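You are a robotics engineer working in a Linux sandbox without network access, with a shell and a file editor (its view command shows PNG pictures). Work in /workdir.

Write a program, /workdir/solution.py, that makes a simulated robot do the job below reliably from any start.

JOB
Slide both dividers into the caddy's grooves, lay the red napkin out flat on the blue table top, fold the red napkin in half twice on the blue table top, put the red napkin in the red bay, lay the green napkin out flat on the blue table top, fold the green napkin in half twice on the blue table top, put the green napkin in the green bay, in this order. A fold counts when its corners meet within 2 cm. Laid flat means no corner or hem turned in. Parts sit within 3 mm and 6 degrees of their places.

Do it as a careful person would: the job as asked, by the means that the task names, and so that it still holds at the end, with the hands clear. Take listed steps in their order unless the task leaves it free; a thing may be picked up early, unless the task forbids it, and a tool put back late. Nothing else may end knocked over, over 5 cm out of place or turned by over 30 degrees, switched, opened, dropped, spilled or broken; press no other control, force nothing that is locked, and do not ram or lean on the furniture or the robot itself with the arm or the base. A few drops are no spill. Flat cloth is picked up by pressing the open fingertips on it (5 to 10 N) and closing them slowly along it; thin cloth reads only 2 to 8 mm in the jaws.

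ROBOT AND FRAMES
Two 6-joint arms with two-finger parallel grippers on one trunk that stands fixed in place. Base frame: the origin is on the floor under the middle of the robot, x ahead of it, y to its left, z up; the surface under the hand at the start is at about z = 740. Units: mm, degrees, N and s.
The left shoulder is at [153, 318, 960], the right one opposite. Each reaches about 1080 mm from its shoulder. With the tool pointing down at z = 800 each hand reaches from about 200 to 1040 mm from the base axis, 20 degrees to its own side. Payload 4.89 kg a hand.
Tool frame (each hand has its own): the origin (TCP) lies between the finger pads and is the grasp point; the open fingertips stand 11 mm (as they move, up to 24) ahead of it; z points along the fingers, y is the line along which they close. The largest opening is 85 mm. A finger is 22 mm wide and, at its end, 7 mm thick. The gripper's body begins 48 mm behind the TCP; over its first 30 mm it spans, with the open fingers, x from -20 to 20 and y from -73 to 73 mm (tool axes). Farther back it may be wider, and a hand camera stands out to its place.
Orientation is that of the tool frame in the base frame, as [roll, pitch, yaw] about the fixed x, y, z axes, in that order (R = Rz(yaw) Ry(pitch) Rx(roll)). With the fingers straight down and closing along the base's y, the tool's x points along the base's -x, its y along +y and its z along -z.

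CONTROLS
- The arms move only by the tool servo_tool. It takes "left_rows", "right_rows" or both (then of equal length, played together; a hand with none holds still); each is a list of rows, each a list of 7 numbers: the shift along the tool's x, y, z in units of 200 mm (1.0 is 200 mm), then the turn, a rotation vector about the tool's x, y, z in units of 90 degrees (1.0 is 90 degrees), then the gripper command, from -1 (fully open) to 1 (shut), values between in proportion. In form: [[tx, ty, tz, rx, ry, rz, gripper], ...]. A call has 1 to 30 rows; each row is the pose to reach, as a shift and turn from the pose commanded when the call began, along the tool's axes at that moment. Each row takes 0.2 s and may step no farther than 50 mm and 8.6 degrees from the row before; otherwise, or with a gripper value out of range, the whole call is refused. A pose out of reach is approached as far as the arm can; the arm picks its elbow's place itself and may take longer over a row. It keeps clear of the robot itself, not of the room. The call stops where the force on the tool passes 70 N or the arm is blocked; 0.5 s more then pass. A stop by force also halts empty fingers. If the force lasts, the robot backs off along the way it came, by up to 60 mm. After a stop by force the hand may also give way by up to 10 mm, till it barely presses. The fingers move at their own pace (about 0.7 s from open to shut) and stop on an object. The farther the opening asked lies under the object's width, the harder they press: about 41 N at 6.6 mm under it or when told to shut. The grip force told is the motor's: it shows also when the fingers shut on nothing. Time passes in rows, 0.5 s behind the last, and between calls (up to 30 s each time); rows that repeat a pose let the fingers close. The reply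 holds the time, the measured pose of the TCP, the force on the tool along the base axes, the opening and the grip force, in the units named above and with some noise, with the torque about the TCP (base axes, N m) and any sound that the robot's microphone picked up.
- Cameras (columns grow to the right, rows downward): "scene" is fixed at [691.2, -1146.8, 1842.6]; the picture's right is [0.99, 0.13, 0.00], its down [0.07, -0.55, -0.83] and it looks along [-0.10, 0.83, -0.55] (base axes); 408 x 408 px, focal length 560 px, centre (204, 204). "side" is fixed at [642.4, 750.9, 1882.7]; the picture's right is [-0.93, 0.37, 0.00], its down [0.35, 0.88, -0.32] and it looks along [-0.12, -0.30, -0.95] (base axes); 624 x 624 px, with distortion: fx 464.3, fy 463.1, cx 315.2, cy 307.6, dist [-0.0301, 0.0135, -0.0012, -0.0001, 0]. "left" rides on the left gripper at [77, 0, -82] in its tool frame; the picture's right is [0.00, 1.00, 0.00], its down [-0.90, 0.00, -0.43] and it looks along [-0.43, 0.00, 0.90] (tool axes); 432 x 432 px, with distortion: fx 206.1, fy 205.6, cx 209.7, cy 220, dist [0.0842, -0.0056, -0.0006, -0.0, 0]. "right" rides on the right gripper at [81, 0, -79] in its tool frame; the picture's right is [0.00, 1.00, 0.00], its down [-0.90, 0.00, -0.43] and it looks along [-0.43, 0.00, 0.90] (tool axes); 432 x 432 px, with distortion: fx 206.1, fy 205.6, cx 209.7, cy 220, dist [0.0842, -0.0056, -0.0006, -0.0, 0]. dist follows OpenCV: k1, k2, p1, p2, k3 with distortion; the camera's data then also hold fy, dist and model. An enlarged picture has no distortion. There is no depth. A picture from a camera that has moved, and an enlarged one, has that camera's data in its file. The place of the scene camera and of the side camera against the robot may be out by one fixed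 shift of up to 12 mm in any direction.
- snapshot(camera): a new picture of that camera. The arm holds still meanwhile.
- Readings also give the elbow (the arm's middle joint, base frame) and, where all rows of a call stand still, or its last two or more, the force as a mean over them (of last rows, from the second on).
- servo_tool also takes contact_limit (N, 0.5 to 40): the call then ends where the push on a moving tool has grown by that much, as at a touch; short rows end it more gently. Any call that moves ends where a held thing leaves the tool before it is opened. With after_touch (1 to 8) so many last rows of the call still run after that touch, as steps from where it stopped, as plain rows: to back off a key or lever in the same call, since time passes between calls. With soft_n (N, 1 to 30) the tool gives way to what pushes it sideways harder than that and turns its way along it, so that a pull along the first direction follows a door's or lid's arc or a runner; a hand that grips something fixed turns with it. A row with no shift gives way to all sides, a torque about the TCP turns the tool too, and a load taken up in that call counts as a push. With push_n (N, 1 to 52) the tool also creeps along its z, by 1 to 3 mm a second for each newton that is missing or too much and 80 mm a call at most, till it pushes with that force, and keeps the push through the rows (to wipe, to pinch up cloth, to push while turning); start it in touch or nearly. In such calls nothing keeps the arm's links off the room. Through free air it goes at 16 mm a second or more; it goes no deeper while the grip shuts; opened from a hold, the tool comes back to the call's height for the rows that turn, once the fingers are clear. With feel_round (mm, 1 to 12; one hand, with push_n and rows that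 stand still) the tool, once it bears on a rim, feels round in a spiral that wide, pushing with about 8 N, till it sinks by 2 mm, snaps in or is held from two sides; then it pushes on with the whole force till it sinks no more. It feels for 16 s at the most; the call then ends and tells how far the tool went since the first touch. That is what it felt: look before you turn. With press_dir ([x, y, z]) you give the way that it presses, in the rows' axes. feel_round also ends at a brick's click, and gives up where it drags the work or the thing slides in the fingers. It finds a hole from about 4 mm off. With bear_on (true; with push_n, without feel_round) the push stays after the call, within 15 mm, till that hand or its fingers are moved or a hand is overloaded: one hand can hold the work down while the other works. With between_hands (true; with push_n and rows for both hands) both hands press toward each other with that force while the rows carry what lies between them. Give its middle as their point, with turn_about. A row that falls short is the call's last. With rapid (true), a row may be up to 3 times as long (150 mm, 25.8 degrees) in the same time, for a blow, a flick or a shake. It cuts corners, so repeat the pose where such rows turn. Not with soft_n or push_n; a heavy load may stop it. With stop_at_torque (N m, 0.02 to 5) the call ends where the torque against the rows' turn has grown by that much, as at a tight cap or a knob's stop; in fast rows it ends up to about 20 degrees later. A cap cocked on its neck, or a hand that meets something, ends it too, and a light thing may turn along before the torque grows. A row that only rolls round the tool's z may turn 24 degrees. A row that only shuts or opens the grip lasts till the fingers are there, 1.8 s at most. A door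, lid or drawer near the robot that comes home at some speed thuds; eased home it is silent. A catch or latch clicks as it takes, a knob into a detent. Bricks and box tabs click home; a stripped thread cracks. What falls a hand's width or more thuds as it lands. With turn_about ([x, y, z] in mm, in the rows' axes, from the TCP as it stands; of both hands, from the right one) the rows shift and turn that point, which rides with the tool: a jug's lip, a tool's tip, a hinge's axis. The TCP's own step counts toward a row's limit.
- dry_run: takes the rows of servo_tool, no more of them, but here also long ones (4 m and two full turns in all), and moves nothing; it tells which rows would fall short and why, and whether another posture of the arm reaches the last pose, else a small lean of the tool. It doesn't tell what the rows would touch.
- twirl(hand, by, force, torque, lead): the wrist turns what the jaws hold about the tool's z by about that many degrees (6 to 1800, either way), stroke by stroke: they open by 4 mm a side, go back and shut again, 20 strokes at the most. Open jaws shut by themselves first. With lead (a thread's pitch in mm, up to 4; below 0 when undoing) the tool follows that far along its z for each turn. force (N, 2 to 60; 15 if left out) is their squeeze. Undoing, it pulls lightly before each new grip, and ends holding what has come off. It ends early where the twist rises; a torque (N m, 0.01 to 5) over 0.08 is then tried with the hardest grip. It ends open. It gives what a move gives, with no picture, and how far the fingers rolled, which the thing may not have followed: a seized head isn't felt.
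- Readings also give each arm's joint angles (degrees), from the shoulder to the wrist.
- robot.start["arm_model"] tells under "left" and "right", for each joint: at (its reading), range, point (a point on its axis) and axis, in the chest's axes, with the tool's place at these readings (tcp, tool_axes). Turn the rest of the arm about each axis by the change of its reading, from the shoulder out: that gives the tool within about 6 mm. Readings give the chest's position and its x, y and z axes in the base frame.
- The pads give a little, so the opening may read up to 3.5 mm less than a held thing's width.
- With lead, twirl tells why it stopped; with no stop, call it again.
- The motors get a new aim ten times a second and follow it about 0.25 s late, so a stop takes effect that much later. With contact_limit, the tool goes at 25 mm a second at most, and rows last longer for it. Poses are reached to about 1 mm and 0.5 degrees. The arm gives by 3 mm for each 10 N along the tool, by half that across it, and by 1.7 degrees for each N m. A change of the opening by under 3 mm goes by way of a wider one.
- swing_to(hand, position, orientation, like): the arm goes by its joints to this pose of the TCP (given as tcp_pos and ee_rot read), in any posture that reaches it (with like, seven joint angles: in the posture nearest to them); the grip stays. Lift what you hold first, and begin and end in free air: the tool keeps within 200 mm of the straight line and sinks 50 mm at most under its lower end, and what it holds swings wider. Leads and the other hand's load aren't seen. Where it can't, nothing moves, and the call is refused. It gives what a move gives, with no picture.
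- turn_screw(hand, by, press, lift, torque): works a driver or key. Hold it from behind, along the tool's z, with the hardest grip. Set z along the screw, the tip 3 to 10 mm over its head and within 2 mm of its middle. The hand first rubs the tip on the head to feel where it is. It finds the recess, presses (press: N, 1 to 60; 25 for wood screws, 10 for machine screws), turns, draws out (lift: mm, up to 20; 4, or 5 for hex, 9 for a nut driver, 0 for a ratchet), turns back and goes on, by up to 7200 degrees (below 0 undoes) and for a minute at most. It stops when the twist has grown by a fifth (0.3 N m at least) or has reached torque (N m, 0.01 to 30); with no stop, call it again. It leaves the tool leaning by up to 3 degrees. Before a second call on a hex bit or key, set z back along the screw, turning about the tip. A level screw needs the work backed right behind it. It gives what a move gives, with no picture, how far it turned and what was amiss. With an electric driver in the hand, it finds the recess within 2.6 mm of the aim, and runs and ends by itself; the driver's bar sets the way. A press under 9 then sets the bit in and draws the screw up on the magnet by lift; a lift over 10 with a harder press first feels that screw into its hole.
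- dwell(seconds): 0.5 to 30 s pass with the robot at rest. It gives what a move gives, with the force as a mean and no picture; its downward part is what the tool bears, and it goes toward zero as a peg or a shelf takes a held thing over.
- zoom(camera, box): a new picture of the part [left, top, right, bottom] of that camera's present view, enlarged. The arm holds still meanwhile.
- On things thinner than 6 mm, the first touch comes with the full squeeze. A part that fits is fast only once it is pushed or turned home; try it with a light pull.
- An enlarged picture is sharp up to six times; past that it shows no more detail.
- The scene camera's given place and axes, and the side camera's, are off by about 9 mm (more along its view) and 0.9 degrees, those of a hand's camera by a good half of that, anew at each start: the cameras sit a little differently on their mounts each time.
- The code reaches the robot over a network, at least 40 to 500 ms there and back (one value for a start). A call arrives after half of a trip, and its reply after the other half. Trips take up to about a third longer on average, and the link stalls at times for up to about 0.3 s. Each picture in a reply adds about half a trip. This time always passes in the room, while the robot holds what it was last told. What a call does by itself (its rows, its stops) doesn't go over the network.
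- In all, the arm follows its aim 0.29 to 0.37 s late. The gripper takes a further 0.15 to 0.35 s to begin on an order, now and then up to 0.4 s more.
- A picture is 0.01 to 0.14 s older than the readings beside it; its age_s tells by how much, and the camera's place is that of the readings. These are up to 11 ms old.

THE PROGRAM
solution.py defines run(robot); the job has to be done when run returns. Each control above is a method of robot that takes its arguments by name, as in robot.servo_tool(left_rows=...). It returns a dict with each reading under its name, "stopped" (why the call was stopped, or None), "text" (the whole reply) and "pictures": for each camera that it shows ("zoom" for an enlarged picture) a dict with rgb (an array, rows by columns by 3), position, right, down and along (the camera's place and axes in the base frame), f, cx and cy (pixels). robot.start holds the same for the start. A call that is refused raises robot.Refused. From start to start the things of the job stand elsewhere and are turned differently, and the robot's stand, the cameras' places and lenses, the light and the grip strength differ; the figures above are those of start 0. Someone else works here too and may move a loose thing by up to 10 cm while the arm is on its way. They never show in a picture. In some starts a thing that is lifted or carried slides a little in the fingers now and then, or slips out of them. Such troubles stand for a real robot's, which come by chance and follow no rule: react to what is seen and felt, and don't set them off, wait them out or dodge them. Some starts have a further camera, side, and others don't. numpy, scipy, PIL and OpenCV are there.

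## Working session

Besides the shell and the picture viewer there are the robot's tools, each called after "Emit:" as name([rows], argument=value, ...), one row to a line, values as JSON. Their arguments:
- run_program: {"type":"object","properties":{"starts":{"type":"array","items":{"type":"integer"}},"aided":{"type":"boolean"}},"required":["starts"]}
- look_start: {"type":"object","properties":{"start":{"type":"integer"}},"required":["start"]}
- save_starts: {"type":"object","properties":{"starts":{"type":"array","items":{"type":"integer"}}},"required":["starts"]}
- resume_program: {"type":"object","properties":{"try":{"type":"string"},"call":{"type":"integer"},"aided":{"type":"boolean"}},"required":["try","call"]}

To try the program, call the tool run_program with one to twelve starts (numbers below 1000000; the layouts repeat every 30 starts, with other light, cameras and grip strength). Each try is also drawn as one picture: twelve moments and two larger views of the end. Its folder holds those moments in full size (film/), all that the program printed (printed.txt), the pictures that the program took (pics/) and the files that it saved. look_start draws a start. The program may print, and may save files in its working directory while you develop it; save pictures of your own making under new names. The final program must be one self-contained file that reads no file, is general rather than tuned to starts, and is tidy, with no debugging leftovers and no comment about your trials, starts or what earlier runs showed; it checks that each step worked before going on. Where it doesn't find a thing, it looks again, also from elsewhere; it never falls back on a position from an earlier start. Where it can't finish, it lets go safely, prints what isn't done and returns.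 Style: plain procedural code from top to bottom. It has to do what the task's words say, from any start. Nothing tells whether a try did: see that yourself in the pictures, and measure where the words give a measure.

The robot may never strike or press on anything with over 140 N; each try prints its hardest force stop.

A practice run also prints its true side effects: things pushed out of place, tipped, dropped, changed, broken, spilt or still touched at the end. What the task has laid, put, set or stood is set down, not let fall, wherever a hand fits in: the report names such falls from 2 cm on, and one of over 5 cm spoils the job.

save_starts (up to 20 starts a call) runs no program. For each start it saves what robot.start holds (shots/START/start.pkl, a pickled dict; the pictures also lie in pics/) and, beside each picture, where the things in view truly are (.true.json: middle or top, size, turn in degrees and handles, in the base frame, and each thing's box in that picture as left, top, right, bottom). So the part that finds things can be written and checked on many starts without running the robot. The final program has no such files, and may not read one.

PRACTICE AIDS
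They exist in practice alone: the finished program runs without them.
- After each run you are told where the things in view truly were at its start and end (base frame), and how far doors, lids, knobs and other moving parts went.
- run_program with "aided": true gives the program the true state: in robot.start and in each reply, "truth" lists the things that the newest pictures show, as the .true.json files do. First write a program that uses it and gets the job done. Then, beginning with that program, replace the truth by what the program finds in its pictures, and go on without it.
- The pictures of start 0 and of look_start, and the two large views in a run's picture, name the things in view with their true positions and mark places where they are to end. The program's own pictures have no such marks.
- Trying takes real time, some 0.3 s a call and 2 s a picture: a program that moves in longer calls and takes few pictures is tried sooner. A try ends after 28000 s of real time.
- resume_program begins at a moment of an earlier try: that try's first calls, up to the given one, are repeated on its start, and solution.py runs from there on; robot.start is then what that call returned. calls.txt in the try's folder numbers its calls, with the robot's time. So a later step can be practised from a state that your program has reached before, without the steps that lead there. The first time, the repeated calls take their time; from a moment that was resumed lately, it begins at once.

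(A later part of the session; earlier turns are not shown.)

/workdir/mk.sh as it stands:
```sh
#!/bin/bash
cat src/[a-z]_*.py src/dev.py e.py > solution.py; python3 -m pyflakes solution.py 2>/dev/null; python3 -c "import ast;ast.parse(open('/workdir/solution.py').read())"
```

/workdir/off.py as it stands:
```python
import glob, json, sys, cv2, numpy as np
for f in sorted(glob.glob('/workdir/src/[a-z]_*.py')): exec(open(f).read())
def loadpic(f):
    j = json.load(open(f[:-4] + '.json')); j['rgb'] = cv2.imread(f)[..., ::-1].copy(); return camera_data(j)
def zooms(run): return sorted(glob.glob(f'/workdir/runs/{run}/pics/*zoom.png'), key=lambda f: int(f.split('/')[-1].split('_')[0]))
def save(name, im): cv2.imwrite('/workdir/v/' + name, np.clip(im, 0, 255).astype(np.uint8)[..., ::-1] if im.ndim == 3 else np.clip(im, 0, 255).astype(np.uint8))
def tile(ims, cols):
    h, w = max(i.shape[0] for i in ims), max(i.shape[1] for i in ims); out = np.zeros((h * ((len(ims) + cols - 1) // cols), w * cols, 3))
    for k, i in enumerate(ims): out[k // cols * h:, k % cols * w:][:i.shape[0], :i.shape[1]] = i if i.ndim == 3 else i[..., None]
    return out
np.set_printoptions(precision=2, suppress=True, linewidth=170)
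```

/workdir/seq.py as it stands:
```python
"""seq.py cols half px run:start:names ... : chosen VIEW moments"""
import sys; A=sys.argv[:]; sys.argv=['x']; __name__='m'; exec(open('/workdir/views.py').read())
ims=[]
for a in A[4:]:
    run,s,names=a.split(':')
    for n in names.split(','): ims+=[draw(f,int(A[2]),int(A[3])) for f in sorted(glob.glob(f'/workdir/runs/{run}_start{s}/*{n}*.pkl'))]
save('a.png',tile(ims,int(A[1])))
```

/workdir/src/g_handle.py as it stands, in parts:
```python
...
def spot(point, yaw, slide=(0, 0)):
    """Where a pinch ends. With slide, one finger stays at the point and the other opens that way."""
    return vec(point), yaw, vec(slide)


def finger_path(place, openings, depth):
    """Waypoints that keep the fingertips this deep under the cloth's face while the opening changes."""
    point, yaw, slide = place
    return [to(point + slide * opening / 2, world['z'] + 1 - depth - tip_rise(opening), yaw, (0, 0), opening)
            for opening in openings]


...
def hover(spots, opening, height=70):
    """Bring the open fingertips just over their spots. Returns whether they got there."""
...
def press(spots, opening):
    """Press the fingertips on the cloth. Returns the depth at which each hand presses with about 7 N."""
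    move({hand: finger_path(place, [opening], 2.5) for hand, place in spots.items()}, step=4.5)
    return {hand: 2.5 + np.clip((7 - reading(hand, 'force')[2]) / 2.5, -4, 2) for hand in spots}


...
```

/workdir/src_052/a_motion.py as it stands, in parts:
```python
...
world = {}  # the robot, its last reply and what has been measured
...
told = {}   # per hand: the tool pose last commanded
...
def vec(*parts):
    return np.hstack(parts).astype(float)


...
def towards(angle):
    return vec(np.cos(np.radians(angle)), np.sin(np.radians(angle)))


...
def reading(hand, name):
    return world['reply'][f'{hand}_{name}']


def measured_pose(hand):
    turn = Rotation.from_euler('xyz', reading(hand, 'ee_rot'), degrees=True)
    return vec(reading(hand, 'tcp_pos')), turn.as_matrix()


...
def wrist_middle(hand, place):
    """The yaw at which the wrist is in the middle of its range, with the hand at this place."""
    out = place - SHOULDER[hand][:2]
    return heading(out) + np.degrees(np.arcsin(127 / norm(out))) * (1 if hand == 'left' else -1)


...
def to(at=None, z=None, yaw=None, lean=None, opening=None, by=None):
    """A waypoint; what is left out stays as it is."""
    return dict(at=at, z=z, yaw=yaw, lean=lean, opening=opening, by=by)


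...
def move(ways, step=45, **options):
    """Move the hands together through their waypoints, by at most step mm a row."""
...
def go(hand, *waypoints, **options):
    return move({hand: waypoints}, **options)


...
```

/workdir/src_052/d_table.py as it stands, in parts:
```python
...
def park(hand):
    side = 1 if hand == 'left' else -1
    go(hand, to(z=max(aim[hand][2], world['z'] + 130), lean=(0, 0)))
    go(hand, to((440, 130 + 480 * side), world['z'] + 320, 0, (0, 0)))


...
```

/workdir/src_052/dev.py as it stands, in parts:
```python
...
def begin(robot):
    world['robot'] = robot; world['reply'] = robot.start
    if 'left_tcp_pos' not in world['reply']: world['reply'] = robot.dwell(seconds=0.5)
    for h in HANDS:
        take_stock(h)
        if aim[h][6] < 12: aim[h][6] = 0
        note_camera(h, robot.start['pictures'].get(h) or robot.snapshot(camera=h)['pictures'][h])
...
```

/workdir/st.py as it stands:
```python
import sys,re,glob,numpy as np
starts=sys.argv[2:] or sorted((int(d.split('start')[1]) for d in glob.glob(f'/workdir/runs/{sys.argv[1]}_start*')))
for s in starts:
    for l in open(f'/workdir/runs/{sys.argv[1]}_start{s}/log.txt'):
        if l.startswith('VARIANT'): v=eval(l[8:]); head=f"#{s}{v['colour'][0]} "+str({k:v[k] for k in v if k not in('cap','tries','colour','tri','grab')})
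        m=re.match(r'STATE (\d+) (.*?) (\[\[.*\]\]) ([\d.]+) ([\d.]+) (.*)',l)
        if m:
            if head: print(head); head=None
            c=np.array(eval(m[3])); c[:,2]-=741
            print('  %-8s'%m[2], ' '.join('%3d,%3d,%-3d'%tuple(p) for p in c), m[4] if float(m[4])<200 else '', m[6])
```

```bash
cd /workdir && for s in 60 63 67 64 70; do echo "#$s"; grep -n "shut\|again\|STOP" runs/058_start$s/log.txt | cut -c1-200 | tail -12; done; python3 st.py 058; grep -A1 "VIEW.*_flat" runs/058_start*/log.txt | grep -v VIEW | cut -c1-200
```

```text
#60
24:160 [135] shut {'left': (4.5, 3.2, 2.0, 38.9)}
33:190 [203] shut {'right': (3.5, 8.3, 7.9, 30.7)}
54:218 [269] shut {'left': (3.2, 6.9, 2.3, 38.8)}
70:267 [330] shut {'left': (2.1, -8.2, 0.0, 31.3), 'right': (2.8, 3.5, 1.9, 39.0)}
72:275 [345] shut {'left': (4.3, 39.7, 1.6, 39.0)}
88:334 [410] shut {'left': (2.8, 7.6, 2.0, 38.6), 'right': (3.2, 7.1, 1.6, 38.4)}
124:479 [556] shut {'left': (4.1, 3.8, 1.6, 38.8), 'right': (2.6, 7.4, 2.1, 38.9)}
#63
26:193 [161] shut {'left': (3.1, 9.2, 0.0, 2.2)}
28:196 [166] again {'left': (0.0, 17.0)}
29:206 [180] shut {'left': (2.7, 1.5, 2.0, 20.5)}
38:238 [245] shut {'right': (3.3, 7.3, 2.1, 20.6)}
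59:267 [309] shut {'left': (2.6, 5.0, 1.8, 21.1)}
75:317 [375] shut {'left': (2.9, 73.5, 0.0, 16.8), 'right': (3.1, 2.9, 1.5, 21.2)}
77:328 [397] shut {'left': (2.9, 34.9, 2.0, 21.1)}
#67
31:205 [165] shut {'left': (3.0, 6.9, 1.9, 19.8)}
40:233 [226] shut {'right': (3.6, 6.6, 3.5, 2.3)}
42:237 [233] again {'right': (1.9, 20.1)}
62:267 [294] shut {'left': (3.4, 7.7, 2.1, 6.3)}
64:269 [298] again {'left': (2.1, 19.9)}
99:410 [431] shut {'left': (1.2, 2.5, 0.2, 16.8), 'right': (3.7, 8.7, 1.9, 20.0)}
101:418 [446] shut {'left': (3.0, 3.7, 1.6, 19.5)}
#64
26:174 [145] shut {'left': (3.0, 11.7, 0.6, 24.4)}
28:183 [158] shut {'left': (1.8, 1.2, 1.8, 25.0)}
37:210 [217] shut {'right': (2.8, 4.7, 1.7, 24.2)}
58:237 [271] shut {'left': (2.9, 5.0, 1.7, 22.8)}
74:284 [329] shut {'left': (3.2, 31.2, 1.7, 25.3), 'right': (4.3, 5.9, 1.9, 24.7)}
101:357 [403] shut {'left': (2.5, 7.5, 2.0, 25.1), 'right': (3.0, 5.1, 1.9, 24.5)}
112:   STOP 397.5 stopped in row 1 (left hand): the held thing left the tool; the commanded pose is now the measured one | 
#70
26:186 [158] shut {'left': (4.2, 10.5, 1.2, 35.9)}
35:214 [218] shut {'right': (3.4, 7.3, 1.5, 35.7)}
56:243 [278] shut {'left': (3.7, 4.3, 1.5, 36.0)}
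79:317 [364] shut {'left': (-0.4, 3.8, 1.7, 35.7), 'right': (3.8, 6.1, 2.0, 35.7)}
85:   STOP 330.9 stopped in row 5 (left hand): the force on the tool passed its limit at 70 N (the readings are from after the stop); the commanded pose is now the measured one | stops so far: 1, the 
96:380 [432] shut {'left': (2.7, 7.6, 1.9, 36.3), 'right': (3.6, 7.4, 1.2, 35.8)}
132:524 [585] shut {'left': (3.0, -5.3, 1.8, 35.8), 'right': (3.6, 8.6, 1.8, 34.9)}
#64r {'lays': 3, 'T': 3, 'draw': 60, 'smooth': 50, 'lowest': (12, 7, 3)}
  hang 1   286,225,30  302,512,26  279,520,31  278,216,31   [2.0, 1.9]
  strip    392,219,0   391,515,0   389,519,1   390,214,8    []
  along    308,770,-13 594,788,0   598,791,0   298,773,-3   []
  lifted   303,768,-6  594,788,0   598,791,0   298,773,3    []
  clamped  300,769,-1  594,788,0   598,791,0   297,775,7    [1.9]
  packet   580,788,13  595,788,0   599,791,1   587,792,1   23.0 []
#66r {'lays': 3, 'T': 3, 'draw': 0, 'smooth': 50, 'lowest': (8, 4, 2)}
  hang 1   284,219,26  292,515,37  288,517,35  277,220,29   [1.8, 2.0]
  strip    392,218,0   403,522,0   391,522,0   388,219,0    []
  along    298,778,-13 598,779,0   597,791,0   298,784,-8   []
  lifted   294,778,-1  598,779,0   597,791,0   295,783,-1   []
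  clamped  293,778,0   598,779,0   597,791,0   294,784,4    [2.3]
  packet   591,782,7   598,779,0   597,791,0   592,787,3   13.0 []
  shoved   291,739,4   295,747,-18 292,738,-25 289,737,-10 29.0 []
  lifted   302,741,29  291,748,13  293,738,12  299,740,30  21.0 []
  clamped  292,739,16  290,748,14  285,738,17  288,738,17  12.0 [3.9]
  hang     495,739,275 493,747,278 493,738,283 494,738,281 10.0 [3.3]
  in       409,100,52  414,109,52  405,104,58  407,103,56  12.0 [3.3]
  bay      393,113,11  386,126,6   381,124,6   388,118,9   17.0 []
#68r {'lays': 3, 'T': 1, 'draw': 0, 'smooth': 50, 'lowest': (8, 4, 2)}
  hang 1   287,213,28  289,512,28  288,512,31  256,221,32   [2.3, 1.9]
  strip    386,213,0   389,515,0   388,517,0   386,216,7    []
  along    298,783,-12 596,789,0   599,790,0   297,784,4    []
  lifted   294,783,1   596,789,0   599,790,0   299,786,9    []
  clamped  291,783,0   596,789,0   598,790,0   298,785,11   [2.0]
  packet   598,786,5   597,789,0   599,790,0   598,787,1   6.0 []
  shoved   284,739,-1  292,738,-22 290,737,-22 291,738,-18 22.0 []
  lifted   289,738,26  292,737,12  291,737,12  288,739,22  14.0 []
  clamped  285,738,19  289,736,14  287,738,17  285,738,18  7.0 [3.9]
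#69r {'lays': 3, 'T': 3, 'draw': 60, 'smooth': 58, 'lowest': (8, 4, 2)}
  hang 1   276,215,26  300,510,31  271,516,33  274,221,31   [2.1, 2.1]
  strip    389,214,2   390,516,0   391,517,8   393,218,3    []
  along    299,790,-3  599,791,0   599,790,7   304,787,0    []
  lifted   298,790,3   599,791,0   599,790,7   303,787,4    []
  clamped  296,790,2   599,791,0   599,790,8   300,787,3    [1.9]
runs/058_start61/log.txt-       ([[653, 213, 741], [641, 509, 746], [336, 503, 741], [356, 209, 749]], 0.98, 749.0)
--
runs/058_start64/log.txt-       ([[658, 226, 748], [666, 511, 741], [361, 520, 741], [358, 217, 741]], 0.99, 756.0)
--
runs/058_start66/log.txt-       ([[696, 217, 743], [688, 505, 741], [383, 505, 741], [392, 203, 741]], 0.97, 755.0)
--
runs/058_start67/log.txt-       ([[673, 211, 741], [684, 505, 741], [380, 516, 741], [370, 224, 741]], 0.98, 750.0)
--
runs/058_start68/log.txt-       ([[692, 214, 742], [698, 513, 741], [396, 523, 741], [389, 224, 749]], 0.98, 749.0)
--
runs/058_start69/log.txt-       ([[703, 194, 741], [683, 488, 752], [387, 480, 747], [404, 185, 741]], 0.98, 752.0)
```

```bash
cd /workdir && ls runs/058_start60 | head -50; cat runs/058_start60/printed.txt | tail -5; tail -5 runs/058_start60/calls.txt | cut -c1-200; nproc; free -g; df -h /workdir | tail -1; du -sh runs
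```

```text
01_heap.pkl
02_kite.pkl
03_triangle.pkl
04_laid.pkl
05_corner.pkl
06_corner.pkl
07_laid.pkl
08_corner.pkl
09_corner.pkl
10_laid.pkl
11_corner.pkl
12_corner.pkl
13_corner.pkl
14_side.pkl
15_corner.pkl
16_side.pkl
17_corner.pkl
18_corner.pkl
log.txt
pics
printed.txt
solution.py
2
               total        used        free      shared  buff/cache   available
Mem:               3           0           3           0           0           3
Swap:              0           0           0
/dev/vda        252G  5.9G   76G   8% /
4.1G	runstail: cannot open 'runs/058_start60/calls.txt' for reading: No such file or directory
```

```bash
cd /workdir && ls runs | sed 's/_start.*//' | uniq -c | awk '$1>3' | tr '\n' ' '; for r in 046 047 048 049 052; do echo "== $r"; python3 brief.py $r 2>/dev/null | grep -A2 "^#[0-9]*g" | grep -v "^#[0-9]*r\|^--" | cut -c1-230; done
```

```text
      6 031      12 033      12 034      12 046      12 047      12 048      12 049      12 050      12 058 == 046
#0g 16_heap@484:.26 p6.6 17_kite:.13 p0.3 p1.9 18_tria:.59 p2.1 19_laid:.99 c4 c5 U0.0 R c5 c1 c11 U1.6 c11 R c17 U1.9 c18 
     28_heap@744:.98 p1.4 29_kite:.29 PUT 
     30_heap@789:.58 p1.7 31_kite:.13 PUT PUT
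#3g 16_heap@516:.26 p6.3 17_kite:.14 p5.3 18_tria:.52 p2.1 STOP:slip 19_laid:.98 c8 U0.0 R c4 c13 U1.7 c2 c1 c1 26_flat:.99 p1.8/1.8 27_stri@727:.51 <5,29> p5.3/12.3 28_pack:.3 <<40>> 29_bay:None <<77>>
     12_heap@394:1.01 p1.7 13_kite:.22 PUT 
#5g 22_heap@638:.26 p4.7 23_kite:.13 p1.0 p1.9 24_tria:.59 p3.9 25_laid:.88 c1 c7 U1.5 c16 R c11 U1.5 c15 
     31_heap@828:.89 STOP:force p0.3 p2.1 32_kite:.16 p3.5
#6g 29_heap@801:.26 p4.3 30_kite:.16 p1.3 STOP:slip PUT 
     31_heap@876:.22 p2.1
#8g 13_heap@486:.26 p5.2 14_kite:.09 p4.2 15_tria:.58 p2.1 16_laid:.85 c10 U0.0 R c2 c12 U0.9 c2 c2 c6 U1.2 c23 R c17 U1.2 c15 
     26_heap@794:.91 p1.5 27_kite:.33 p2.2 28_tria:.63 p0.0 p2.1
#11g 13_heap@452:.26 p0.0 p8.3 14_kite:.08 PUT 
     15_heap@515:.33 p1.4 16_kite:.18 p0.0 p1.6 17_tria:.53 p1.4 18_laid:.86 c3 c24 U1.4 cNone 
     22_heap@661:.91 STOP:force p0.0 p0.1 p0.0 PUT PUT
== 047
#12g 15_heap@507:.26 p4.6 16_kite:.16 p1.5 17_tria:.29 PUT 
     18_heap@592:.35 p0.0 p0.0 p8.0 19_kite:.26 p1.6 20_tria:.75 STOP:reach leftthe arm would meet the oth PUT STOP:reach rightthe arm would meet the ot STOP:reach rightthe arm would meet the ot
#13g 16_heap@561:.27 p3.9 17_kite:.17 p3.8 18_tria:.33 PUT 
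     19_heap@643:.34 p2.9 20_kite:.04 PUT
#14g 15_heap@429:.26 p3.7 16_kite:.19 p1.6 17_tria:.56 p2.1 18_laid:1.0 c6 c15 R c15 R c15 c2 c10 R c5 26_flat:1.01 p2.4/1.9 27_stri@644:.52 <9,24> STOP:slip 28_pack:.27 <<30>> 29_bay:None <<68>>
     04_heap@265:.35 p4.3 05_kite:.03 PUT PUT p2.4 
#15g 06_heap@357:.26 p3.6 STOP:slip STOP:slip 07_kite:.13 p0.9 p2.0 08_tria:.55 p1.4 STOP:reach rightthe arm would meet the ot PUT STOP:reach leftthe arm would meet the oth 
     09_heap@476:.64 p1.6 10_kite:.32 PUT
#16g 14_heap@454:.26 p5.6 15_kite:.14 p1.7 16_tria:.22 PUT 
     17_heap@534:.26 p0.0 p1.7 18_kite:.23 p0.2 p1.8 19_tria:.58 p1.7 20_laid:1.02 c4 c4 c1 c1 25_flat:1.02 p2.0/2.2 26_stri@712:.53 <5,7> 27_pack:.27 <<21>> 28_bay:None <<22>>
#17g 14_heap@466:.26 p0.0 p2.5 15_kite:.22 p0.9 p2.4 16_tria:.52 p1.8 17_laid:.96 c24 R c26 R c23 c12 R c12 R c12 c1 c9 26_flat:.96 p2.1/3.4 27_stri@739:.54 <32,39> 28_pack:.27 <<57>> 29_bay:None <<91>>
     04_heap@267:.32 p2.1 05_kite:.1 PUT PUT p6.9 
#18g 06_heap@368:.26 p0.3 p2.5 07_kite:.1 p8.0 08_tria:.26 PUT 
     09_heap@473:.31 p0.2 p2.3 10_kite:.18 p2.2 11_tria:.51 p2.0 12_laid:1.01 c2 c18 R c19 R c19 c0 c3 19_flat:1.02 p2.1/1.9 20_stri@696:.52 <3,33> 21_pack:.29 <<42>> 22_bay:None <<50>>
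#19g 13_heap@422:.26 p6.5 14_kite:.08 PUT 
     15_heap@477:.3 p0.5 p1.8 16_kite:.15 p0.8 p1.5 17_tria:.51 p2.3 18_laid:.59
#20g 16_heap@470:.26 p0.0 p4.4 17_kite:.14 p2.2 18_tria:.24 PUT 
     19_heap@561:.25 p8.4 20_kite:.28 p2.3 21_tria:.56 p0.0 p4.8 22_laid:.92
#21g 15_heap@417:.26 p3.8 16_kite:.07 PUT 
     17_heap@461:.28 p1.9 18_kite:.08 p2.1 19_tria:.49 p2.1 20_laid:.75
#22g 06_heap@398:.26 p6.8 07_kite:.12 p5.3 08_tria:.23 PUT 
     09_heap@479:.24 p0.0 p0.0 p0.0 PUT
#23g 05_heap@395:.26 p4.5 06_kite:.1 PUT 
     07_heap@452:.36 p1.9 08_kite:.19 p2.1 09_tria:.49 p0.0 p1.5 10_laid:1.0 c16 R c9 U1.9 c16 c1 c7 c4 17_flat:1.0 p0.1/1.9 p1.1 18_stri@679:.51 <3,22> 19_pack:.27 <<27>> 20_bay:None <<44>>
== 048
#24g 13_heap@436:.26 g62/36 p2.0 14_kite:.24 L300 [161. 110.] g62/28 p0.0 p0.1 p0.4 PUT 
     15_heap@522:.41 g62/36 p7.5 16_kite:.12 L221 [0. 0.] g28/30 p0.7 p1.5 17_kite:.38 L329 [0. 0.] g28/30 p1.6 18_kite:.36 L329 [0. 0.] g28/30 p1.7 19_kite:.39 L332 [0. 0.] PUT
#25g 13_heap@407:.27 g62/28 p6.1 p6.6 14_kite:.22 L299 [ 63. 107.] g62/28 p0.2 p0.1 p5.6 15_kite:.25 L349 [ 86. 104.] p1.9 16_tria:.56 p2.3 17_laid:1.02 c0 c13 U2.1 c18 U1.8 c17 PUT 
     22_heap@668:1.03 g62/28 STOP:force p0.1 p0.0 PUT
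#26g 22_heap@588:.26 g28/30 p0.1 p1.4 23_kite:.2 L318 [71. 90.] p2.3 24_tria:.35 p1.9 25_laid:.73 PUT 
     26_heap@705:.73 g28/30 STOP:force p0.0 STOP:force p10.4 PUT
#27g 15_heap@595:.26 g45/28 p0.0 p1.7 16_kite:.36 L369 [150.  99.] p2.1 17_tria:.44 p1.6 18_laid:1.02 c3 c7 c25 p1.2/2.1 p1.6 22_laid:1.02 c16 U1.8 c28 U2.0 c23 c0 PUT 
     27_heap@880:1.02 g45/28 p2.1 28_kite:.47 L342 [0. 0.] g28/30 p1.4
#28g 13_heap@577:.26 g62/36 p5.1 14_kite:.24 L305 [172. 105.] g28/30 p0.1 p1.3 STOP:slip PUT 
     15_heap@671:.21 g28/30 p3.4 16_kite:.14 L270 [0. 0.] g28/30 p1.6 17_kite:.21 L335 [0. 0.] g28/30 p1.3 18_kite:.28 L318 [0. 0.] g28/30 p0.8 p8.1 19_kite:.15 L286 [0. 0.] PUT
#29g 07_heap@342:.26 g62/28 p1.4 STOP:slip PUT 
     08_heap@370:.32 g28/30 p4.5 09_kite:.22 L279 [0. 0.] g28/30 p0.0 p0.2 p0.1 PUT
#30g 13_heap@410:.26 g28/30 p5.5 p4.7 14_kite:.16 L243 [0. 0.] g28/30 p0.0 p2.9 STOP:slip PUT 
     15_heap@522:.25 g28/30 p4.8 16_kite:.08 L203 [0. 0.] g28/30 p4.8 17_kite:.36 L340 [81. 96.] p2.0 18_tria:.7 p0.7 p1.3 19_laid:.98 c12 U0.0 R c9 U0.0 R c10 c2 PUT
#31g 13_heap@397:.26 g45/28 p0.1 p0.0 p3.1 14_kite:.33 L365 [81. 66.] p0.1 p10.3 15_tria:.42 p1.5 16_laid:.85 c5 c6 p2.0/1.9 19_laid:.95 c19 U2.1 c26 U1.8 c16 c8 PUT 
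     24_heap@670:.98 g45/28 p1.6 STOP:slip PUT
#32g 17_heap@463:.26 g62/36 p1.3 STOP:slip PUT 
     18_heap@491:.33 g62/36 p2.3 19_kite:.18 L253 [202. 120.] g45/28 p1.9 20_kite:.41 L344 [0. 0.] g28/30 p0.2 p1.4 21_kite:.44 L333 [0. 0.] g28/30 p0.9 p1.5 22_kite:.32 L323 [0. 0.] PUT
#33g 13_heap@432:.26 g62/28 p0.0 p0.0 p6.1 14_kite:.17 L289 [86. 99.] g45/28 p0.1 p1.3 15_kite:.19 L323 [0. 0.] g28/30 p1.7 16_kite:.13 L263 [0. 0.] g28/30 p0.0 p4.9 17_kite:.2 L298 [0. 0.] PUT 
     18_heap@661:.41 g28/30 p1.6 19_kite:.28 L329 [0. 0.] g28/30 p1.4 20_kite:.3 L324 [0. 0.] g28/30 p1.3 21_kite:.23 L303 [0. 0.] g28/30 p1.7 22_kite:.23 L293 [0. 0.] PUT
#34g 13_heap@438:.26 g28/30 p0.4 p3.9 14_kite:.24 L329 [0. 0.] g28/30 p0.2 p1.3 STOP:slip PUT 
     15_heap@537:.27 g28/30 p1.8 16_kite:.13 L226 [122.  45.] g45/28 p0.1 p0.0 p1.4 STOP:slip PUT
#35g 12_heap@466:.26 g45/28 p0.1 p0.1 p2.0 13_kite:.27 L370 [ 54. 114.] p2.1 14_tria:.54 p2.4 15_laid:.59 PUT 
     16_heap@596:.59 g28/30 p0.0 p1.6 17_kite:.22 L342 [86. 42.] p2.1 18_tria:.51 p1.4 19_laid:.87 c4 c13 U0.1 R c14 U0.0 R c14 PUT
== 049
#36g 11_heap@595:.26 g45/18 p0.1 p1.6 12_kite:.26 L373 [ 49. 108.] g22/62 p0.0 p0.0 PUT 
     13_heap@695:.47 g32/32 p4.2 p1.8 14_kite:.14 L330 [119.  37.] g62/22 p1.3 STOP:slip PUT
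#37g 18_heap@579:.26 g32/32 p1.3 19_kite:.39 L362 [110. 106.] g62/22 p2.0 20_kite:.43 L369 [140. 138.] p2.6 21_tria:.59 PUT 
     22_heap@734:.46 g32/32 p2.0 23_kite:.27 L320 [69. 43.] g62/22 p1.9 24_kite:.36 L330 [0. 0.] g32/32 p2.2 25_kite:.38 L353 [87. 52.] g62/22 p2.0 26_kite:.36 L329 [0. 0.] PUT
#38g 12_heap@493:.26 g62/22 p6.8 13_kite:.12 L291 [0. 0.] g32/32 p1.6 14_kite:.27 L339 [ 58. 132.] g62/22 p2.4 15_kite:.37 L352 [126.  99.] p1.8 16_tria:.46 p3.7 17_laid:.49 PUT 
     18_heap@739:.49 g62/22 p2.1 19_kite:.32 L321 [0. 0.] g32/32 p1.9 20_kite:.31 L333 [0. 0.] g32/32 p2.1 21_kite:.27 L305 [0. 0.] g32/32 p1.4 22_kite:.32 L346 [111.  99.] PUT
#39g 14_heap@494:.26 g45/18 p0.0 p4.5 15_kite:.26 L336 [0. 0.] g32/32 p8.3 16_kite:.27 L281 [0. 0.] g32/32 p4.1 17_kite:.13 L262 [0. 0.] g32/32 p8.8 18_kite:.24 L328 [ 89. 102.] PUT 
     19_heap@725:.43 g62/22 p0.0 p1.7 20_kite:.26 L328 [0. 0.] g32/32 p1.2 21_kite:.3 L377 [101.  75.] g62/22 p2.0 22_kite:.29 L349 [39. 75.] g32/32 p1.9 23_kite:.28 L346 [0. 0.] PUT
#40g 28_heap@566:.26 g52/18 p0.3 p0.1 PUT 
     29_heap@606:.28 g62/22 p4.3 30_kite:.2 L292 [ 99. 122.] g62/22 p0.0 p0.0 PUT
#41g 17_heap@512:.26 g62/22 p5.2 18_kite:.26 L305 [187.  93.] g62/22 p0.1 p1.3 STOP:slip PUT 
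     19_heap@604:.25 g32/32 p0.0 p0.1 PUT
#42g 21_heap@528:.27 g45/18 p1.8 22_kite:.22 L321 [0. 0.] g32/32 p0.7 p5.7 23_kite:.31 L383 [34. 87.] g22/62 p0.2 p1.6 24_kite:.15 L357 [0. 0.] g32/32 p2.6 25_kite:.18 L341 [42. 36.] PUT 
     26_heap@761:.35 g62/22 p1.9 STOP:slip PUT
#43g 15_heap@518:.26 g52/18 p0.1 p0.0 PUT 
     16_heap@560:.29 g62/22 p1.4 17_kite:.28 L294 [165. 102.] g62/22 p1.5 18_kite:.4 L346 [0. 0.] g32/32 p0.9 p2.4 19_kite:.39 L346 [108. 105.] g62/22 p0.0 p1.5 20_kite:.36 L333 [0. 0.] PUT
#44g 17_heap@698:.26 g62/22 p4.9 18_kite:.25 L300 [194.  75.] g62/22 p0.6 p1.6 19_kite:.27 L353 [ 54. 212.] p1.9 20_tria:.54 p2.1 21_laid:.96 c2 c2 p0.3/2.1 p1.5 24_laid:.92 c2 c3 p1.8/1.7
#45g 22_heap@510:.26 g45/18 p0.1 p1.5 23_kite:.24 L316 [0. 0.] g32/32 p0.0 p0.0 PUT 
     24_heap@602:.43 g62/22 p2.0 25_kite:.27 L314 [0. 0.] g32/32 p2.4 26_kite:.29 L340 [110.  87.] g62/22 p1.4 27_kite:.3 L341 [0. 0.] g32/32 p2.0 28_kite:.27 L328 [0. 0.] PUT
#46g 14_heap@488:.26 g52/18 p0.2 p0.0 PUT 
     15_heap@530:.28 g62/22 p3.2 16_kite:.21 L302 [70. 72.] g62/22 p0.1 p3.6 17_kite:.24 L327 [0. 0.] g32/32 p1.7 18_kite:.26 L343 [ 51. 168.] g62/22 p0.0 p1.7 19_kite:.26 L343 [0. 0.] PUT
#47g 25_heap@644:.26 g62/22 p6.9 26_kite:.12 L291 [ 33. 106.] STOP:slip g22/62 p6.9 STOP:slip PUT 
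     27_heap@747:.28 g22/62 p4.4 28_kite:.33 L313 [0. 0.] g32/32 p3.6 29_kite:.21 L347 [0. 0.] g32/32 p2.1 30_kite:.25 L337 [0. 0.] g32/32 p5.6 31_kite:.27 L365 [0. 0.] PUT
== 052
```

```bash
cd /workdir && python3 brief.py 050 | cut -c1-330; ls runs | sed 's/_start.*//' | uniq -c | tail -12 | tr '\n' ' '; cat views.py; python3 seq.py 3 150 500 058:62:04_heap,05_drawn,06_kite 058:71:05_heap,06_drawn,07_kite
```

```text
#48r 01_heap@138:.33 g62/22 d-2 p2.2 02_kite:.26 L342 [ 58. 140.] d0 p1.8 03_tria:.49 d-9 p1.9 04_laid:.98 c1 c2 c3 c3 09_flat:.98 d-1 d-3 p2.1/1.8 10_stri@295:.54 <9,36> d-5 d13 STOP:force w[2.7, 2.9] 11_pack:.29 <<28>> d-3 STOP:slip PUT d-10 p1.8 
#48g 12_heap@403:.26 g62/22 d-1 p1.8 13_kite:.27 L342 [119. 122.] d-24 p1.9 14_tria:.53 d27 p2.1 15_laid:1.02 c4 c15 18_side:.25 h1.2 I c10 20_side:.26 h1.8 U1.8 c8 22_side:.27 h1.8 U2.0 c18 24_side:.31 h5.0 PUT 
     25_heap@592:1.02 g62/22 d18 p1.9 26_kite:.38 L320 [0. 0.] g40/40 d-17 p1.2 27_kite:.48 L405 [125. 103.] d-21 p1.9 28_tria:.57 STOP:reach leftthe arm would meet the oth PUT STOP:reach rightthe arm would meet the ot STOP:reach rightthe arm would meet the ot
#49r 01_heap@134:.33 g62/22 d2 p8.2 02_kite:.29 L351 [ 64. 123.] d15 p1.7 03_tria:.53 d26 p1.5 04_laid:1.02 c4 c33 PUT 
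     07_heap@246:1.02 g62/22 d9 STOP:force p1.2 d-18 STOP:force p13.0 PUT PUT d-21 p4.1 
#49g 08_heap@316:.26 g62/22 d16 p0.2 d1 p0.2 PUT 
     09_heap@356:.3 g62/22 d11 p1.3 d-12 p3.1 10_kite:.31 L362 [ 37. 114.] d-4 p1.6 11_tria:.62 d6 p2.3 12_laid:.93 c3 c8 15_side:.23 h2.0 I c7 17_side:.31 h2.0 U1.5 c4 d-7 d-25 p0.0/1.9 d19 p1.4 19_laid:.99 c3 c3 c4 c4 24_flat:.99 d0 d15 p1.6/1.9 25_stri@638:.53 <5,23> d-11 d-13 STOP:slip w[3.0, 8.6] w[3.0, 7.5] w[3.0, 6.3] w[3
#50r 01_heap@141:.34 g62/22 d19 p1.9 02_kite:.33 L346 [ 96. 105.] d-24 p1.4 03_tria:.54 d-4 p1.8 04_laid:.99 c2 c24 07_side:.27 h0.8 I c14 09_side:.28 h3.2 U2.0 c5 c2 c2 13_flat:1.03 d-15 d7 p2.1/2.1 14_stri@346:.54 <2,10> d3 d11 STOP:slip w[3.3, 4.1] 15_pack:.27 <<21>> d-14 16_edge:.26 s3.6 17_bay:None <<16>> 
#50g 18_heap@473:.27 g62/22 d6 p0.0 d-15 p1.5 19_kite:.27 L315 [0. 0.] g40/40 d20 p0.1 d29 p0.0 PUT 
     20_heap@576:.38 g40/40 d0 p4.6 21_kite:.3 L338 [0. 0.] g40/40 d-12 p1.6 22_kite:.25 L356 [39. 86.] d-6 p1.6 23_tria:.64 d11 p2.0 24_laid:.92 c4 c4 d-9 d-28 p1.5/2.3 27_laid:1.01 c3 c2 c8 31_side:.28 h7.2 S c3 c14 34_side:.27 h2.8 I c59 d23 d-16 p0.1/0.2 d10 d-32 p0.0/0.0 d22 d-22 p0.0/0.4 PUT
#51r 01_heap@173:.33 g62/22 d6 p1.6 02_kite:.29 L346 [ 75. 140.] d-8 p1.4 03_tria:.5 d32 p1.8 04_laid:1.02 c2 c23 07_side:.24 h0.8 STOP:slip I c19 09_side:.31 h2.2 U1.4 c5 c5 c2 13_flat:1.04 d-7 d-21 p2.1/2.1 14_stri@431:.53 <6,9> d-9 d2 STOP:slip w[3.2, 2.8] 15_pack:.27 <<14>> d-9 16_edge:.25 s3.8 17_bay:None <<19>> 
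#51g 18_heap@571:.26 g62/22 d0 p0.0 d2 p0.0 PUT 
     19_heap@621:.3 g62/22 d7 p0.2 d25 p0.1 PUT
#52r 01_heap@136:.33 g62/22 d8 p2.0 02_kite:.28 L344 [ 93. 137.] d-27 p1.8 03_tria:.55 d-16 p1.6 04_laid:1.03 c1 c22 07_side:.23 h0.0 I c16 09_side:.24 h1.0 U2.5 c20 11_side:.29 h5.5 S c19 13_side:.3 h4.0 PUT 
     14_heap@308:1.02 g62/22 d3 p0.0 d-5 STOP:force PUT PUT d-4 p9.0 
#52g 15_heap@369:.26 g62/22 d12 p1.5 16_kite:.27 L316 [102. 105.] d-20 p5.7 17_tria:.45 PUT 
     18_heap@448:.46 g62/22 d-15 p2.1 19_kite:.22 L306 [0. 0.] g40/40 d-2 p6.1 20_kite:.4 L347 [ 99. 186.] d-7 p1.7 21_tria:.35 PUT
#53r 01_heap@149:.33 g62/22 d2 p1.7 02_kite:.21 L321 [93. 55.] d-7 p1.6 03_tria:.54 d0 p2.3 04_laid:.78 PUT 
     05_heap@271:.78 g62/22 d11 p0.0 d24 STOP:force p14.1 PUT PUT d9 p2.4 
#53g 06_heap@352:.26 g62/22 d3 p0.1 d-21 p1.2 07_kite:.24 L356 [69. 96.] d14 p1.7 08_tria:.48 d-6 p1.8 09_laid:.98 c6 c9 12_side:.26 h1.2 I c6 c1 c15 16_side:.25 h9.0 S c12 18_side:.26 h6.5 S c10 20_side:.28 h9.0 d-10 d-25 p1.4/1.9 21_laid:1.02 c2 c4 c4 c6 26_flat:1.02 d-17 d-14 p2.3/2.0 27_stri@666:.52 <8,10> d-12 d-2 STOP:slip
#54r 01_heap@143:.33 g62/22 d0 p2.0 02_kite:.29 L345 [117.  93.] d-6 p1.3 d39 p2.7 03_tria:.51 d-1 p2.2 04_laid:1.03 c1 c15 07_side:.25 h2.0 I c9 09_side:.3 h4.5 U1.5 c17 11_side:.3 h3.8 U2.3 c11 13_side:.36 h8.8 PUT 
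     14_heap@351:.89 g62/22 d-3 STOP:force d17 p0.2 PUT PUT d4 p2.3 
#54g 15_heap@420:.26 g62/22 d17 p0.9 d3 p1.9 16_kite:.24 L347 [136.  93.] d-31 p1.5 17_tria:.51 d-13 p1.9 18_laid:.97 c2 c12 21_side:.25 h2.0 I c7 23_side:.25 h2.0 U1.6 c4 c1 c20 27_side:.23 h13.8 S c5 29_flat:.98 d-1 d3 p2.1/1.9 30_stri@668:.52 <1,5> d11 d8 STOP:slip w[3.2, 2.5] 31_pack:.27 <<17>> d-11 32_edge:.25 s3.9 33_bay:N
#55r 01_heap@158:.33 g62/22 d17 p1.6 02_kite:.19 L308 [63. 63.] g62/22 d-2 p1.0 d-28 p6.6 03_kite:.18 L329 [27. 62.] d16 p4.0 04_tria:.5 d0 p2.1 05_laid:.96 c2 c4 d6 d-9 p1.4/2.1 08_laid:1.02 c2 c3 c3 c1 13_flat:1.02 d-25 d-1 p1.8/2.1 14_stri@446:.53 <7,7> d9 d7 STOP:slip w[3.3, 2.2] 15_pack:.3 <<35>> d-10 STOP:slip PUT d-8 p1.8
#55g 16_heap@560:.26 g62/22 d18 p0.0 d-7 p0.0 PUT 
     17_heap@606:.3 g62/22 d2 p0.7 d6 p1.4 18_kite:.27 L357 [ 89. 125.] d-2 p1.7 19_tria:.54 d3 p1.5 20_laid:1.01 c4 c10 23_side:.28 h2.0 I c6 c5 c6 27_flat:1.01 d11 d-1 p2.1/2.2 28_stri@819:.52 <3,8> d4 d28 STOP:slip w[3.1, 2.3] 29_pack:.27 <<17>> d-6 30_edge:.25
#56r 01_heap@140:.33 g62/22 d-1 p2.1 02_kite:.28 L345 [ 90. 143.] d-32 p1.9 03_tria:.56 d-6 p2.2 04_laid:1.03 c2 c3 c2 c0 09_flat:1.03 d7 d-7 p2.3/2.5 10_stri@309:.53 <3,4> d1 d13 STOP:slip w[11.7, 8.2] STOP:slip w[11.3, 8.2] w[11.4, 2.3] STOP:reach leftthe arm would meet the oth w[11.7, 2.3] w[11.8, 2.3] 11_pack:.32 <<140>> PUT
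#56g 12_heap@450:.26 g62/22 d-2 p1.4 13_kite:.31 L358 [ 73. 102.] d-27 p3.2 14_tria:.57 d-7 p2.1 15_laid:.81 c4 c13 18_side:.22 h0.0 I c9 20_side:.21 h0.2 U2.0 c11 22_side:.25 h5.0 S c11 24_side:.27 h2.5 PUT 
     25_heap@631:.88 g62/22 d31 STOP:force p0.0 d32 p0.0 PUT
#57r 01_heap@225:.33 g62/22 d2 p1.9 02_kite:.2 L314 [96. 93.] g62/22 d3 p1.6 03_kite:.22 L338 [55. 58.] d19 p6.7 04_tria:.45 PUT 
     05_heap@352:.48 g22/62 d0 p2.5 06_kite:.05 L228 [0. 0.] g40/40 d-3 p0.9 d24 p1.7 07_kite:.18 L317 [0. 0.] g40/40 d-13 p1.1 STOP:slip PUT PUT d-8 p6.5 
#57g 08_heap@509:.26 g62/22 d-4 p0.4 d15 p5.4 09_kite:.25 L316 [0. 0.] g40/40 d9 p1.2 STOP:slip PUT 
     10_heap@609:.25 g40/40 d7 p6.6 11_kite:.17 L260 [167.  90.] g62/22 d-20 p0.3 d-17 p1.4 12_kite:.32 L331 [0. 0.] g40/40 d4 p0.9 d23 p1.4 13_kite:.16 L296 [77. 78.] PUT
#58r 01_heap@244:.33 g62/22 d4 p1.9 02_kite:.29 L346 [180.  85.] d-27 p1.6 03_tria:.53 d0 p2.1 04_laid:1.0 c2 c32 PUT 
     07_heap@364:1.0 g62/22 d-14 STOP:force p8.5 d19 p0.0 PUT PUT d15 p10.8 
#58g 08_heap@441:.26 g62/22 d10 p7.4 09_kite:.26 L355 [107.  96.] d3 p1.9 10_tria:.55 d20 p2.0 11_laid:1.02 c5 c11 14_side:.24 h4.8 I c7 c3 c1 18_flat:1.02 d0 d5 p2.0/2.2 19_stri@633:.52 d-1 d0 w[11.1, 2.7] STOP:reach leftthe arm would meet the oth w[11.2, 2.7] w[11.1, 2.7] STOP:reach leftthe arm would meet the oth w[11.2, 2.7] 
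#59r 01_heap@224:.33 g62/22 d8 p2.7 02_kite:.34 L345 [181. 119.] d-24 p2.0 03_tria:.49 d9 p2.4 04_laid:1.02 c2 c13 07_side:.26 h1.0 I c9 09_side:.27 h1.2 U2.3 c16 11_side:.33 h4.5 U2.0 c28 13_side:.4 h5.0 PUT 
     14_heap@446:1.02 g62/22 d0 p1.8 15_kite:.38 L336 [0. 0.] g40/40 d-21 p1.7 16_kite:.45 L364 [0. 0.] g40/40 d-8 p2.2 17_kite:.4 L334 [0. 0.] PUT PUT d-13 p10.3 
#59g 18_heap@641:.26 g62/22 d7 p0.2 d3 p4.2 STOP:slip PUT 
     19_heap@697:.28 g40/40 d-13 p4.7 20_kite:.22 L283 [0. 0.] g40/40 STOP:slip d5 p2.0 21_kite:.31 L340 [63. 72.] d10 p3.2 22_tria:.6 d-22 p0.1 d12 p2.1 23_laid:.92 c11 25_side:.27 h1.5 I c11
     12 047      12 048      12 049      12 050       1 051       1 052       1 053       1 054       1 055       1 056       1 057      12 058 """views.py run tag [cols] [half]: top views of the saved VIEW moments with truth corners (cyan) and found ones (yellow)."""
exec(open('/workdir/off.py').read()); import pickle, re
def load(f):
    d = pickle.load(open(f, 'rb')); world.update(d['world']); return d
def files(run, tag): return sorted(glob.glob(f'/workdir/runs/{run}_start*/*_{tag}.pkl'), key=lambda f: (int(re.findall(r'start(\d+)', f)[0]), f))
def draw(f, half=210, px=400):
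    d = load(f); c = np.array(d['truth'][0], float) if d['truth'] else np.zeros((0, 3))
    mid = (d['box'][0] + d['box'][1]) / 2 if d['box'] else c[:, :2].mean(0); step = 2 * half / px
    v = cloth_view(d['picture'], d['colour'], mid - half, mid + half)
    if v and 'bay' not in f: mid = (v['outline'].min(0) + v['outline'].max(0)) / 2
    if 'bay' in f: mid = bay_middle(world['caddy'], d['colour'])[:2]
    im = np.ascontiguousarray(np.clip(top_view(d['picture'], mid - half, mid + half, 747 if 'bay' in f else 741, step)['rgb'], 0, 255).astype(np.uint8)[:px, :px])
    P = lambda p: tuple(int(k) for k in ((p[:2] - mid + half) / step)[::-1])
    for i, p in enumerate(c): cv2.circle(im, P(p), 3, (0, 255, 255), 1); cv2.putText(im, str(i), P(p + (-4, 4, 0)), 0, 0.45, (0, 0, 200), 1)
    for k in (find_corners(v) if v and 'bay' not in f else []): cv2.line(im, P(k['tip']), P(k['tip'] - 12 * towards(k['inward'])), (255, 255, 0), 1); cv2.putText(im, '%d' % (k['score'] * 100), P(k['tip'] - 22 * towards(k['inward']) + (4, -8)), 0, 0.4, (255, 255, 0), 1)
    cv2.putText(im, re.findall(r'start(\d+)', f)[0] + ' ' + f.split('/')[-1][:-4] + (' %.2f' % v['area'] if v else ''), (3, 13), 0, 0.45, (255, 255, 255), 1)
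    return im
if __name__ == '__main__':
    a = sys.argv; save('a.png', tile([draw(f, int(a[4]) if len(a) > 4 else 210, int(a[5]) if len(a) > 5 else 400) for t in a[2].split(',') for f in files(a[1], t)], int(a[3]) if len(a) > 3 else 4))
```

View /workdir/v/a.png

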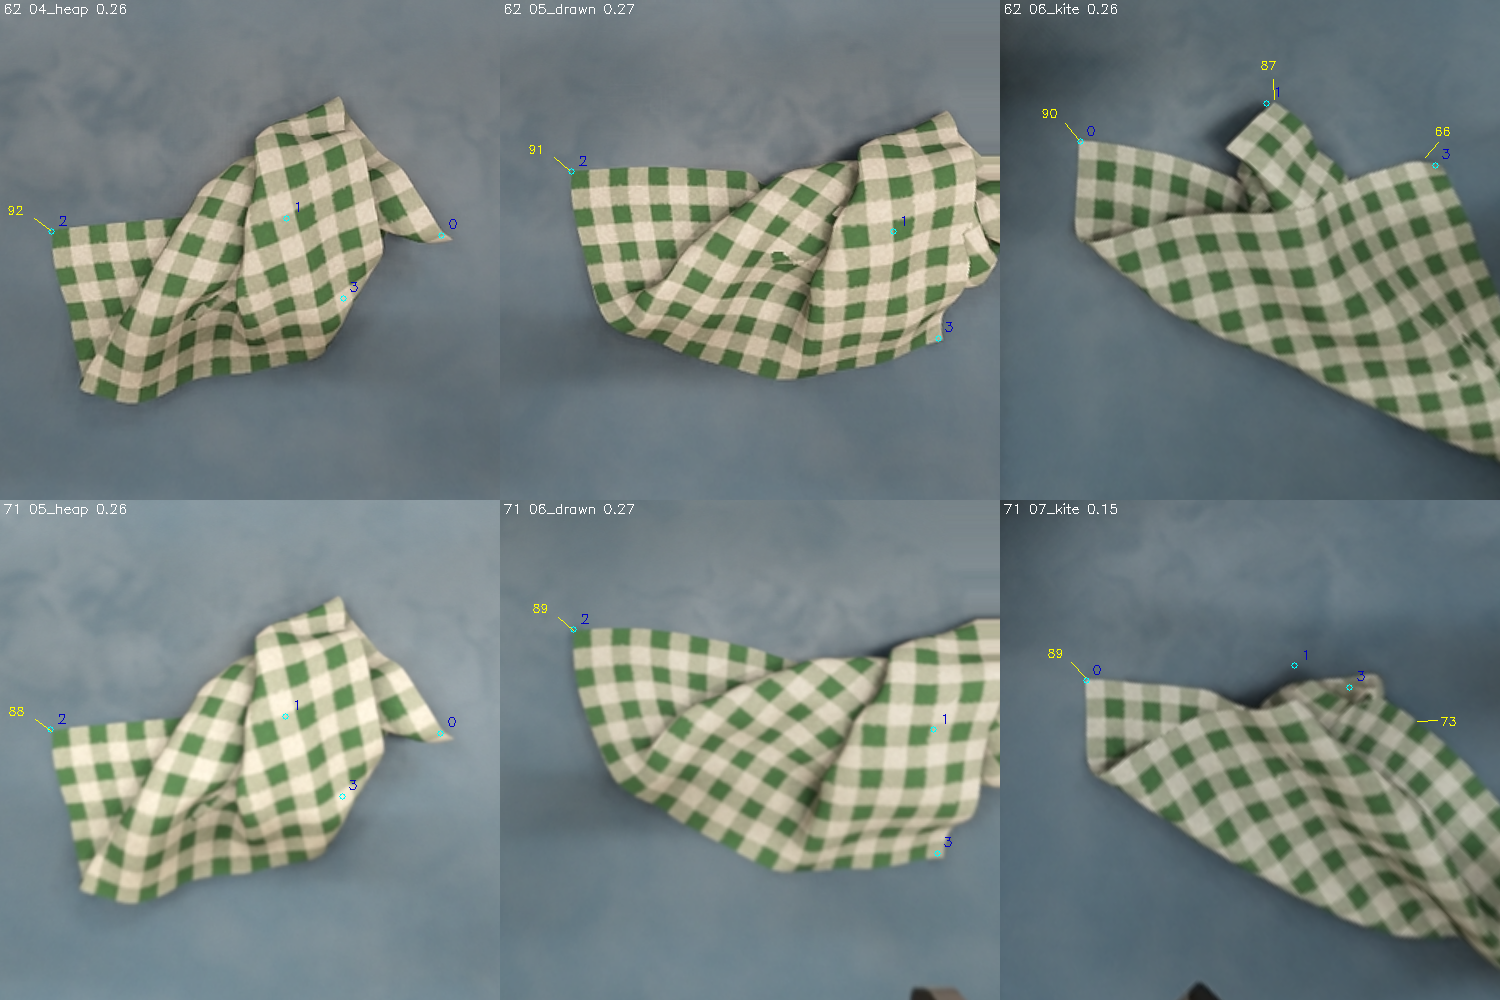

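```bash
cd /workdir && cp -r src src_058 && cp e.py e058.py && cat > e.py <<'EOF'
def run(robot):
    begin(robot); world['z'] = 740.0
    print([ (j['range']) for j in robot.start['arm_model']['left']['joints']] if isinstance(robot.start['arm_model']['left'], dict) and 'joints' in robot.start['arm_model']['left'] else robot.start['arm_model']['left'])
    park('right')
    p = vec(420, 470); mid = wrist_middle('left', p)
    for d in (0, -120, -140, -150, -157, -163, 140, 155, 163):
        yaw = mid + d
        go('left', to(z=880))
        s = {'left': spot(p, yaw, towards(yaw - 90))}
        ok = hover(s, 42)
        e0 = measured_pose('left')[0] - told['left'][0]
        depth = press(s, 42); out = []
        for w in (42, 30, 20, 10):
            st = move({'left': finger_path(s['left'], [w + 5, w], 1.5)})
            out.append(((measured_pose('left')[0] - told['left'][0]).round(1).tolist(), reading('left', 'force')[2], bool(st)))
        print(d, ok, e0.round(1), round(depth['left'], 1), reading('left', 'joint angles'), out)
    go('left', to(z=900))
EOF
./mk.sh
```

```text
(no output)
```

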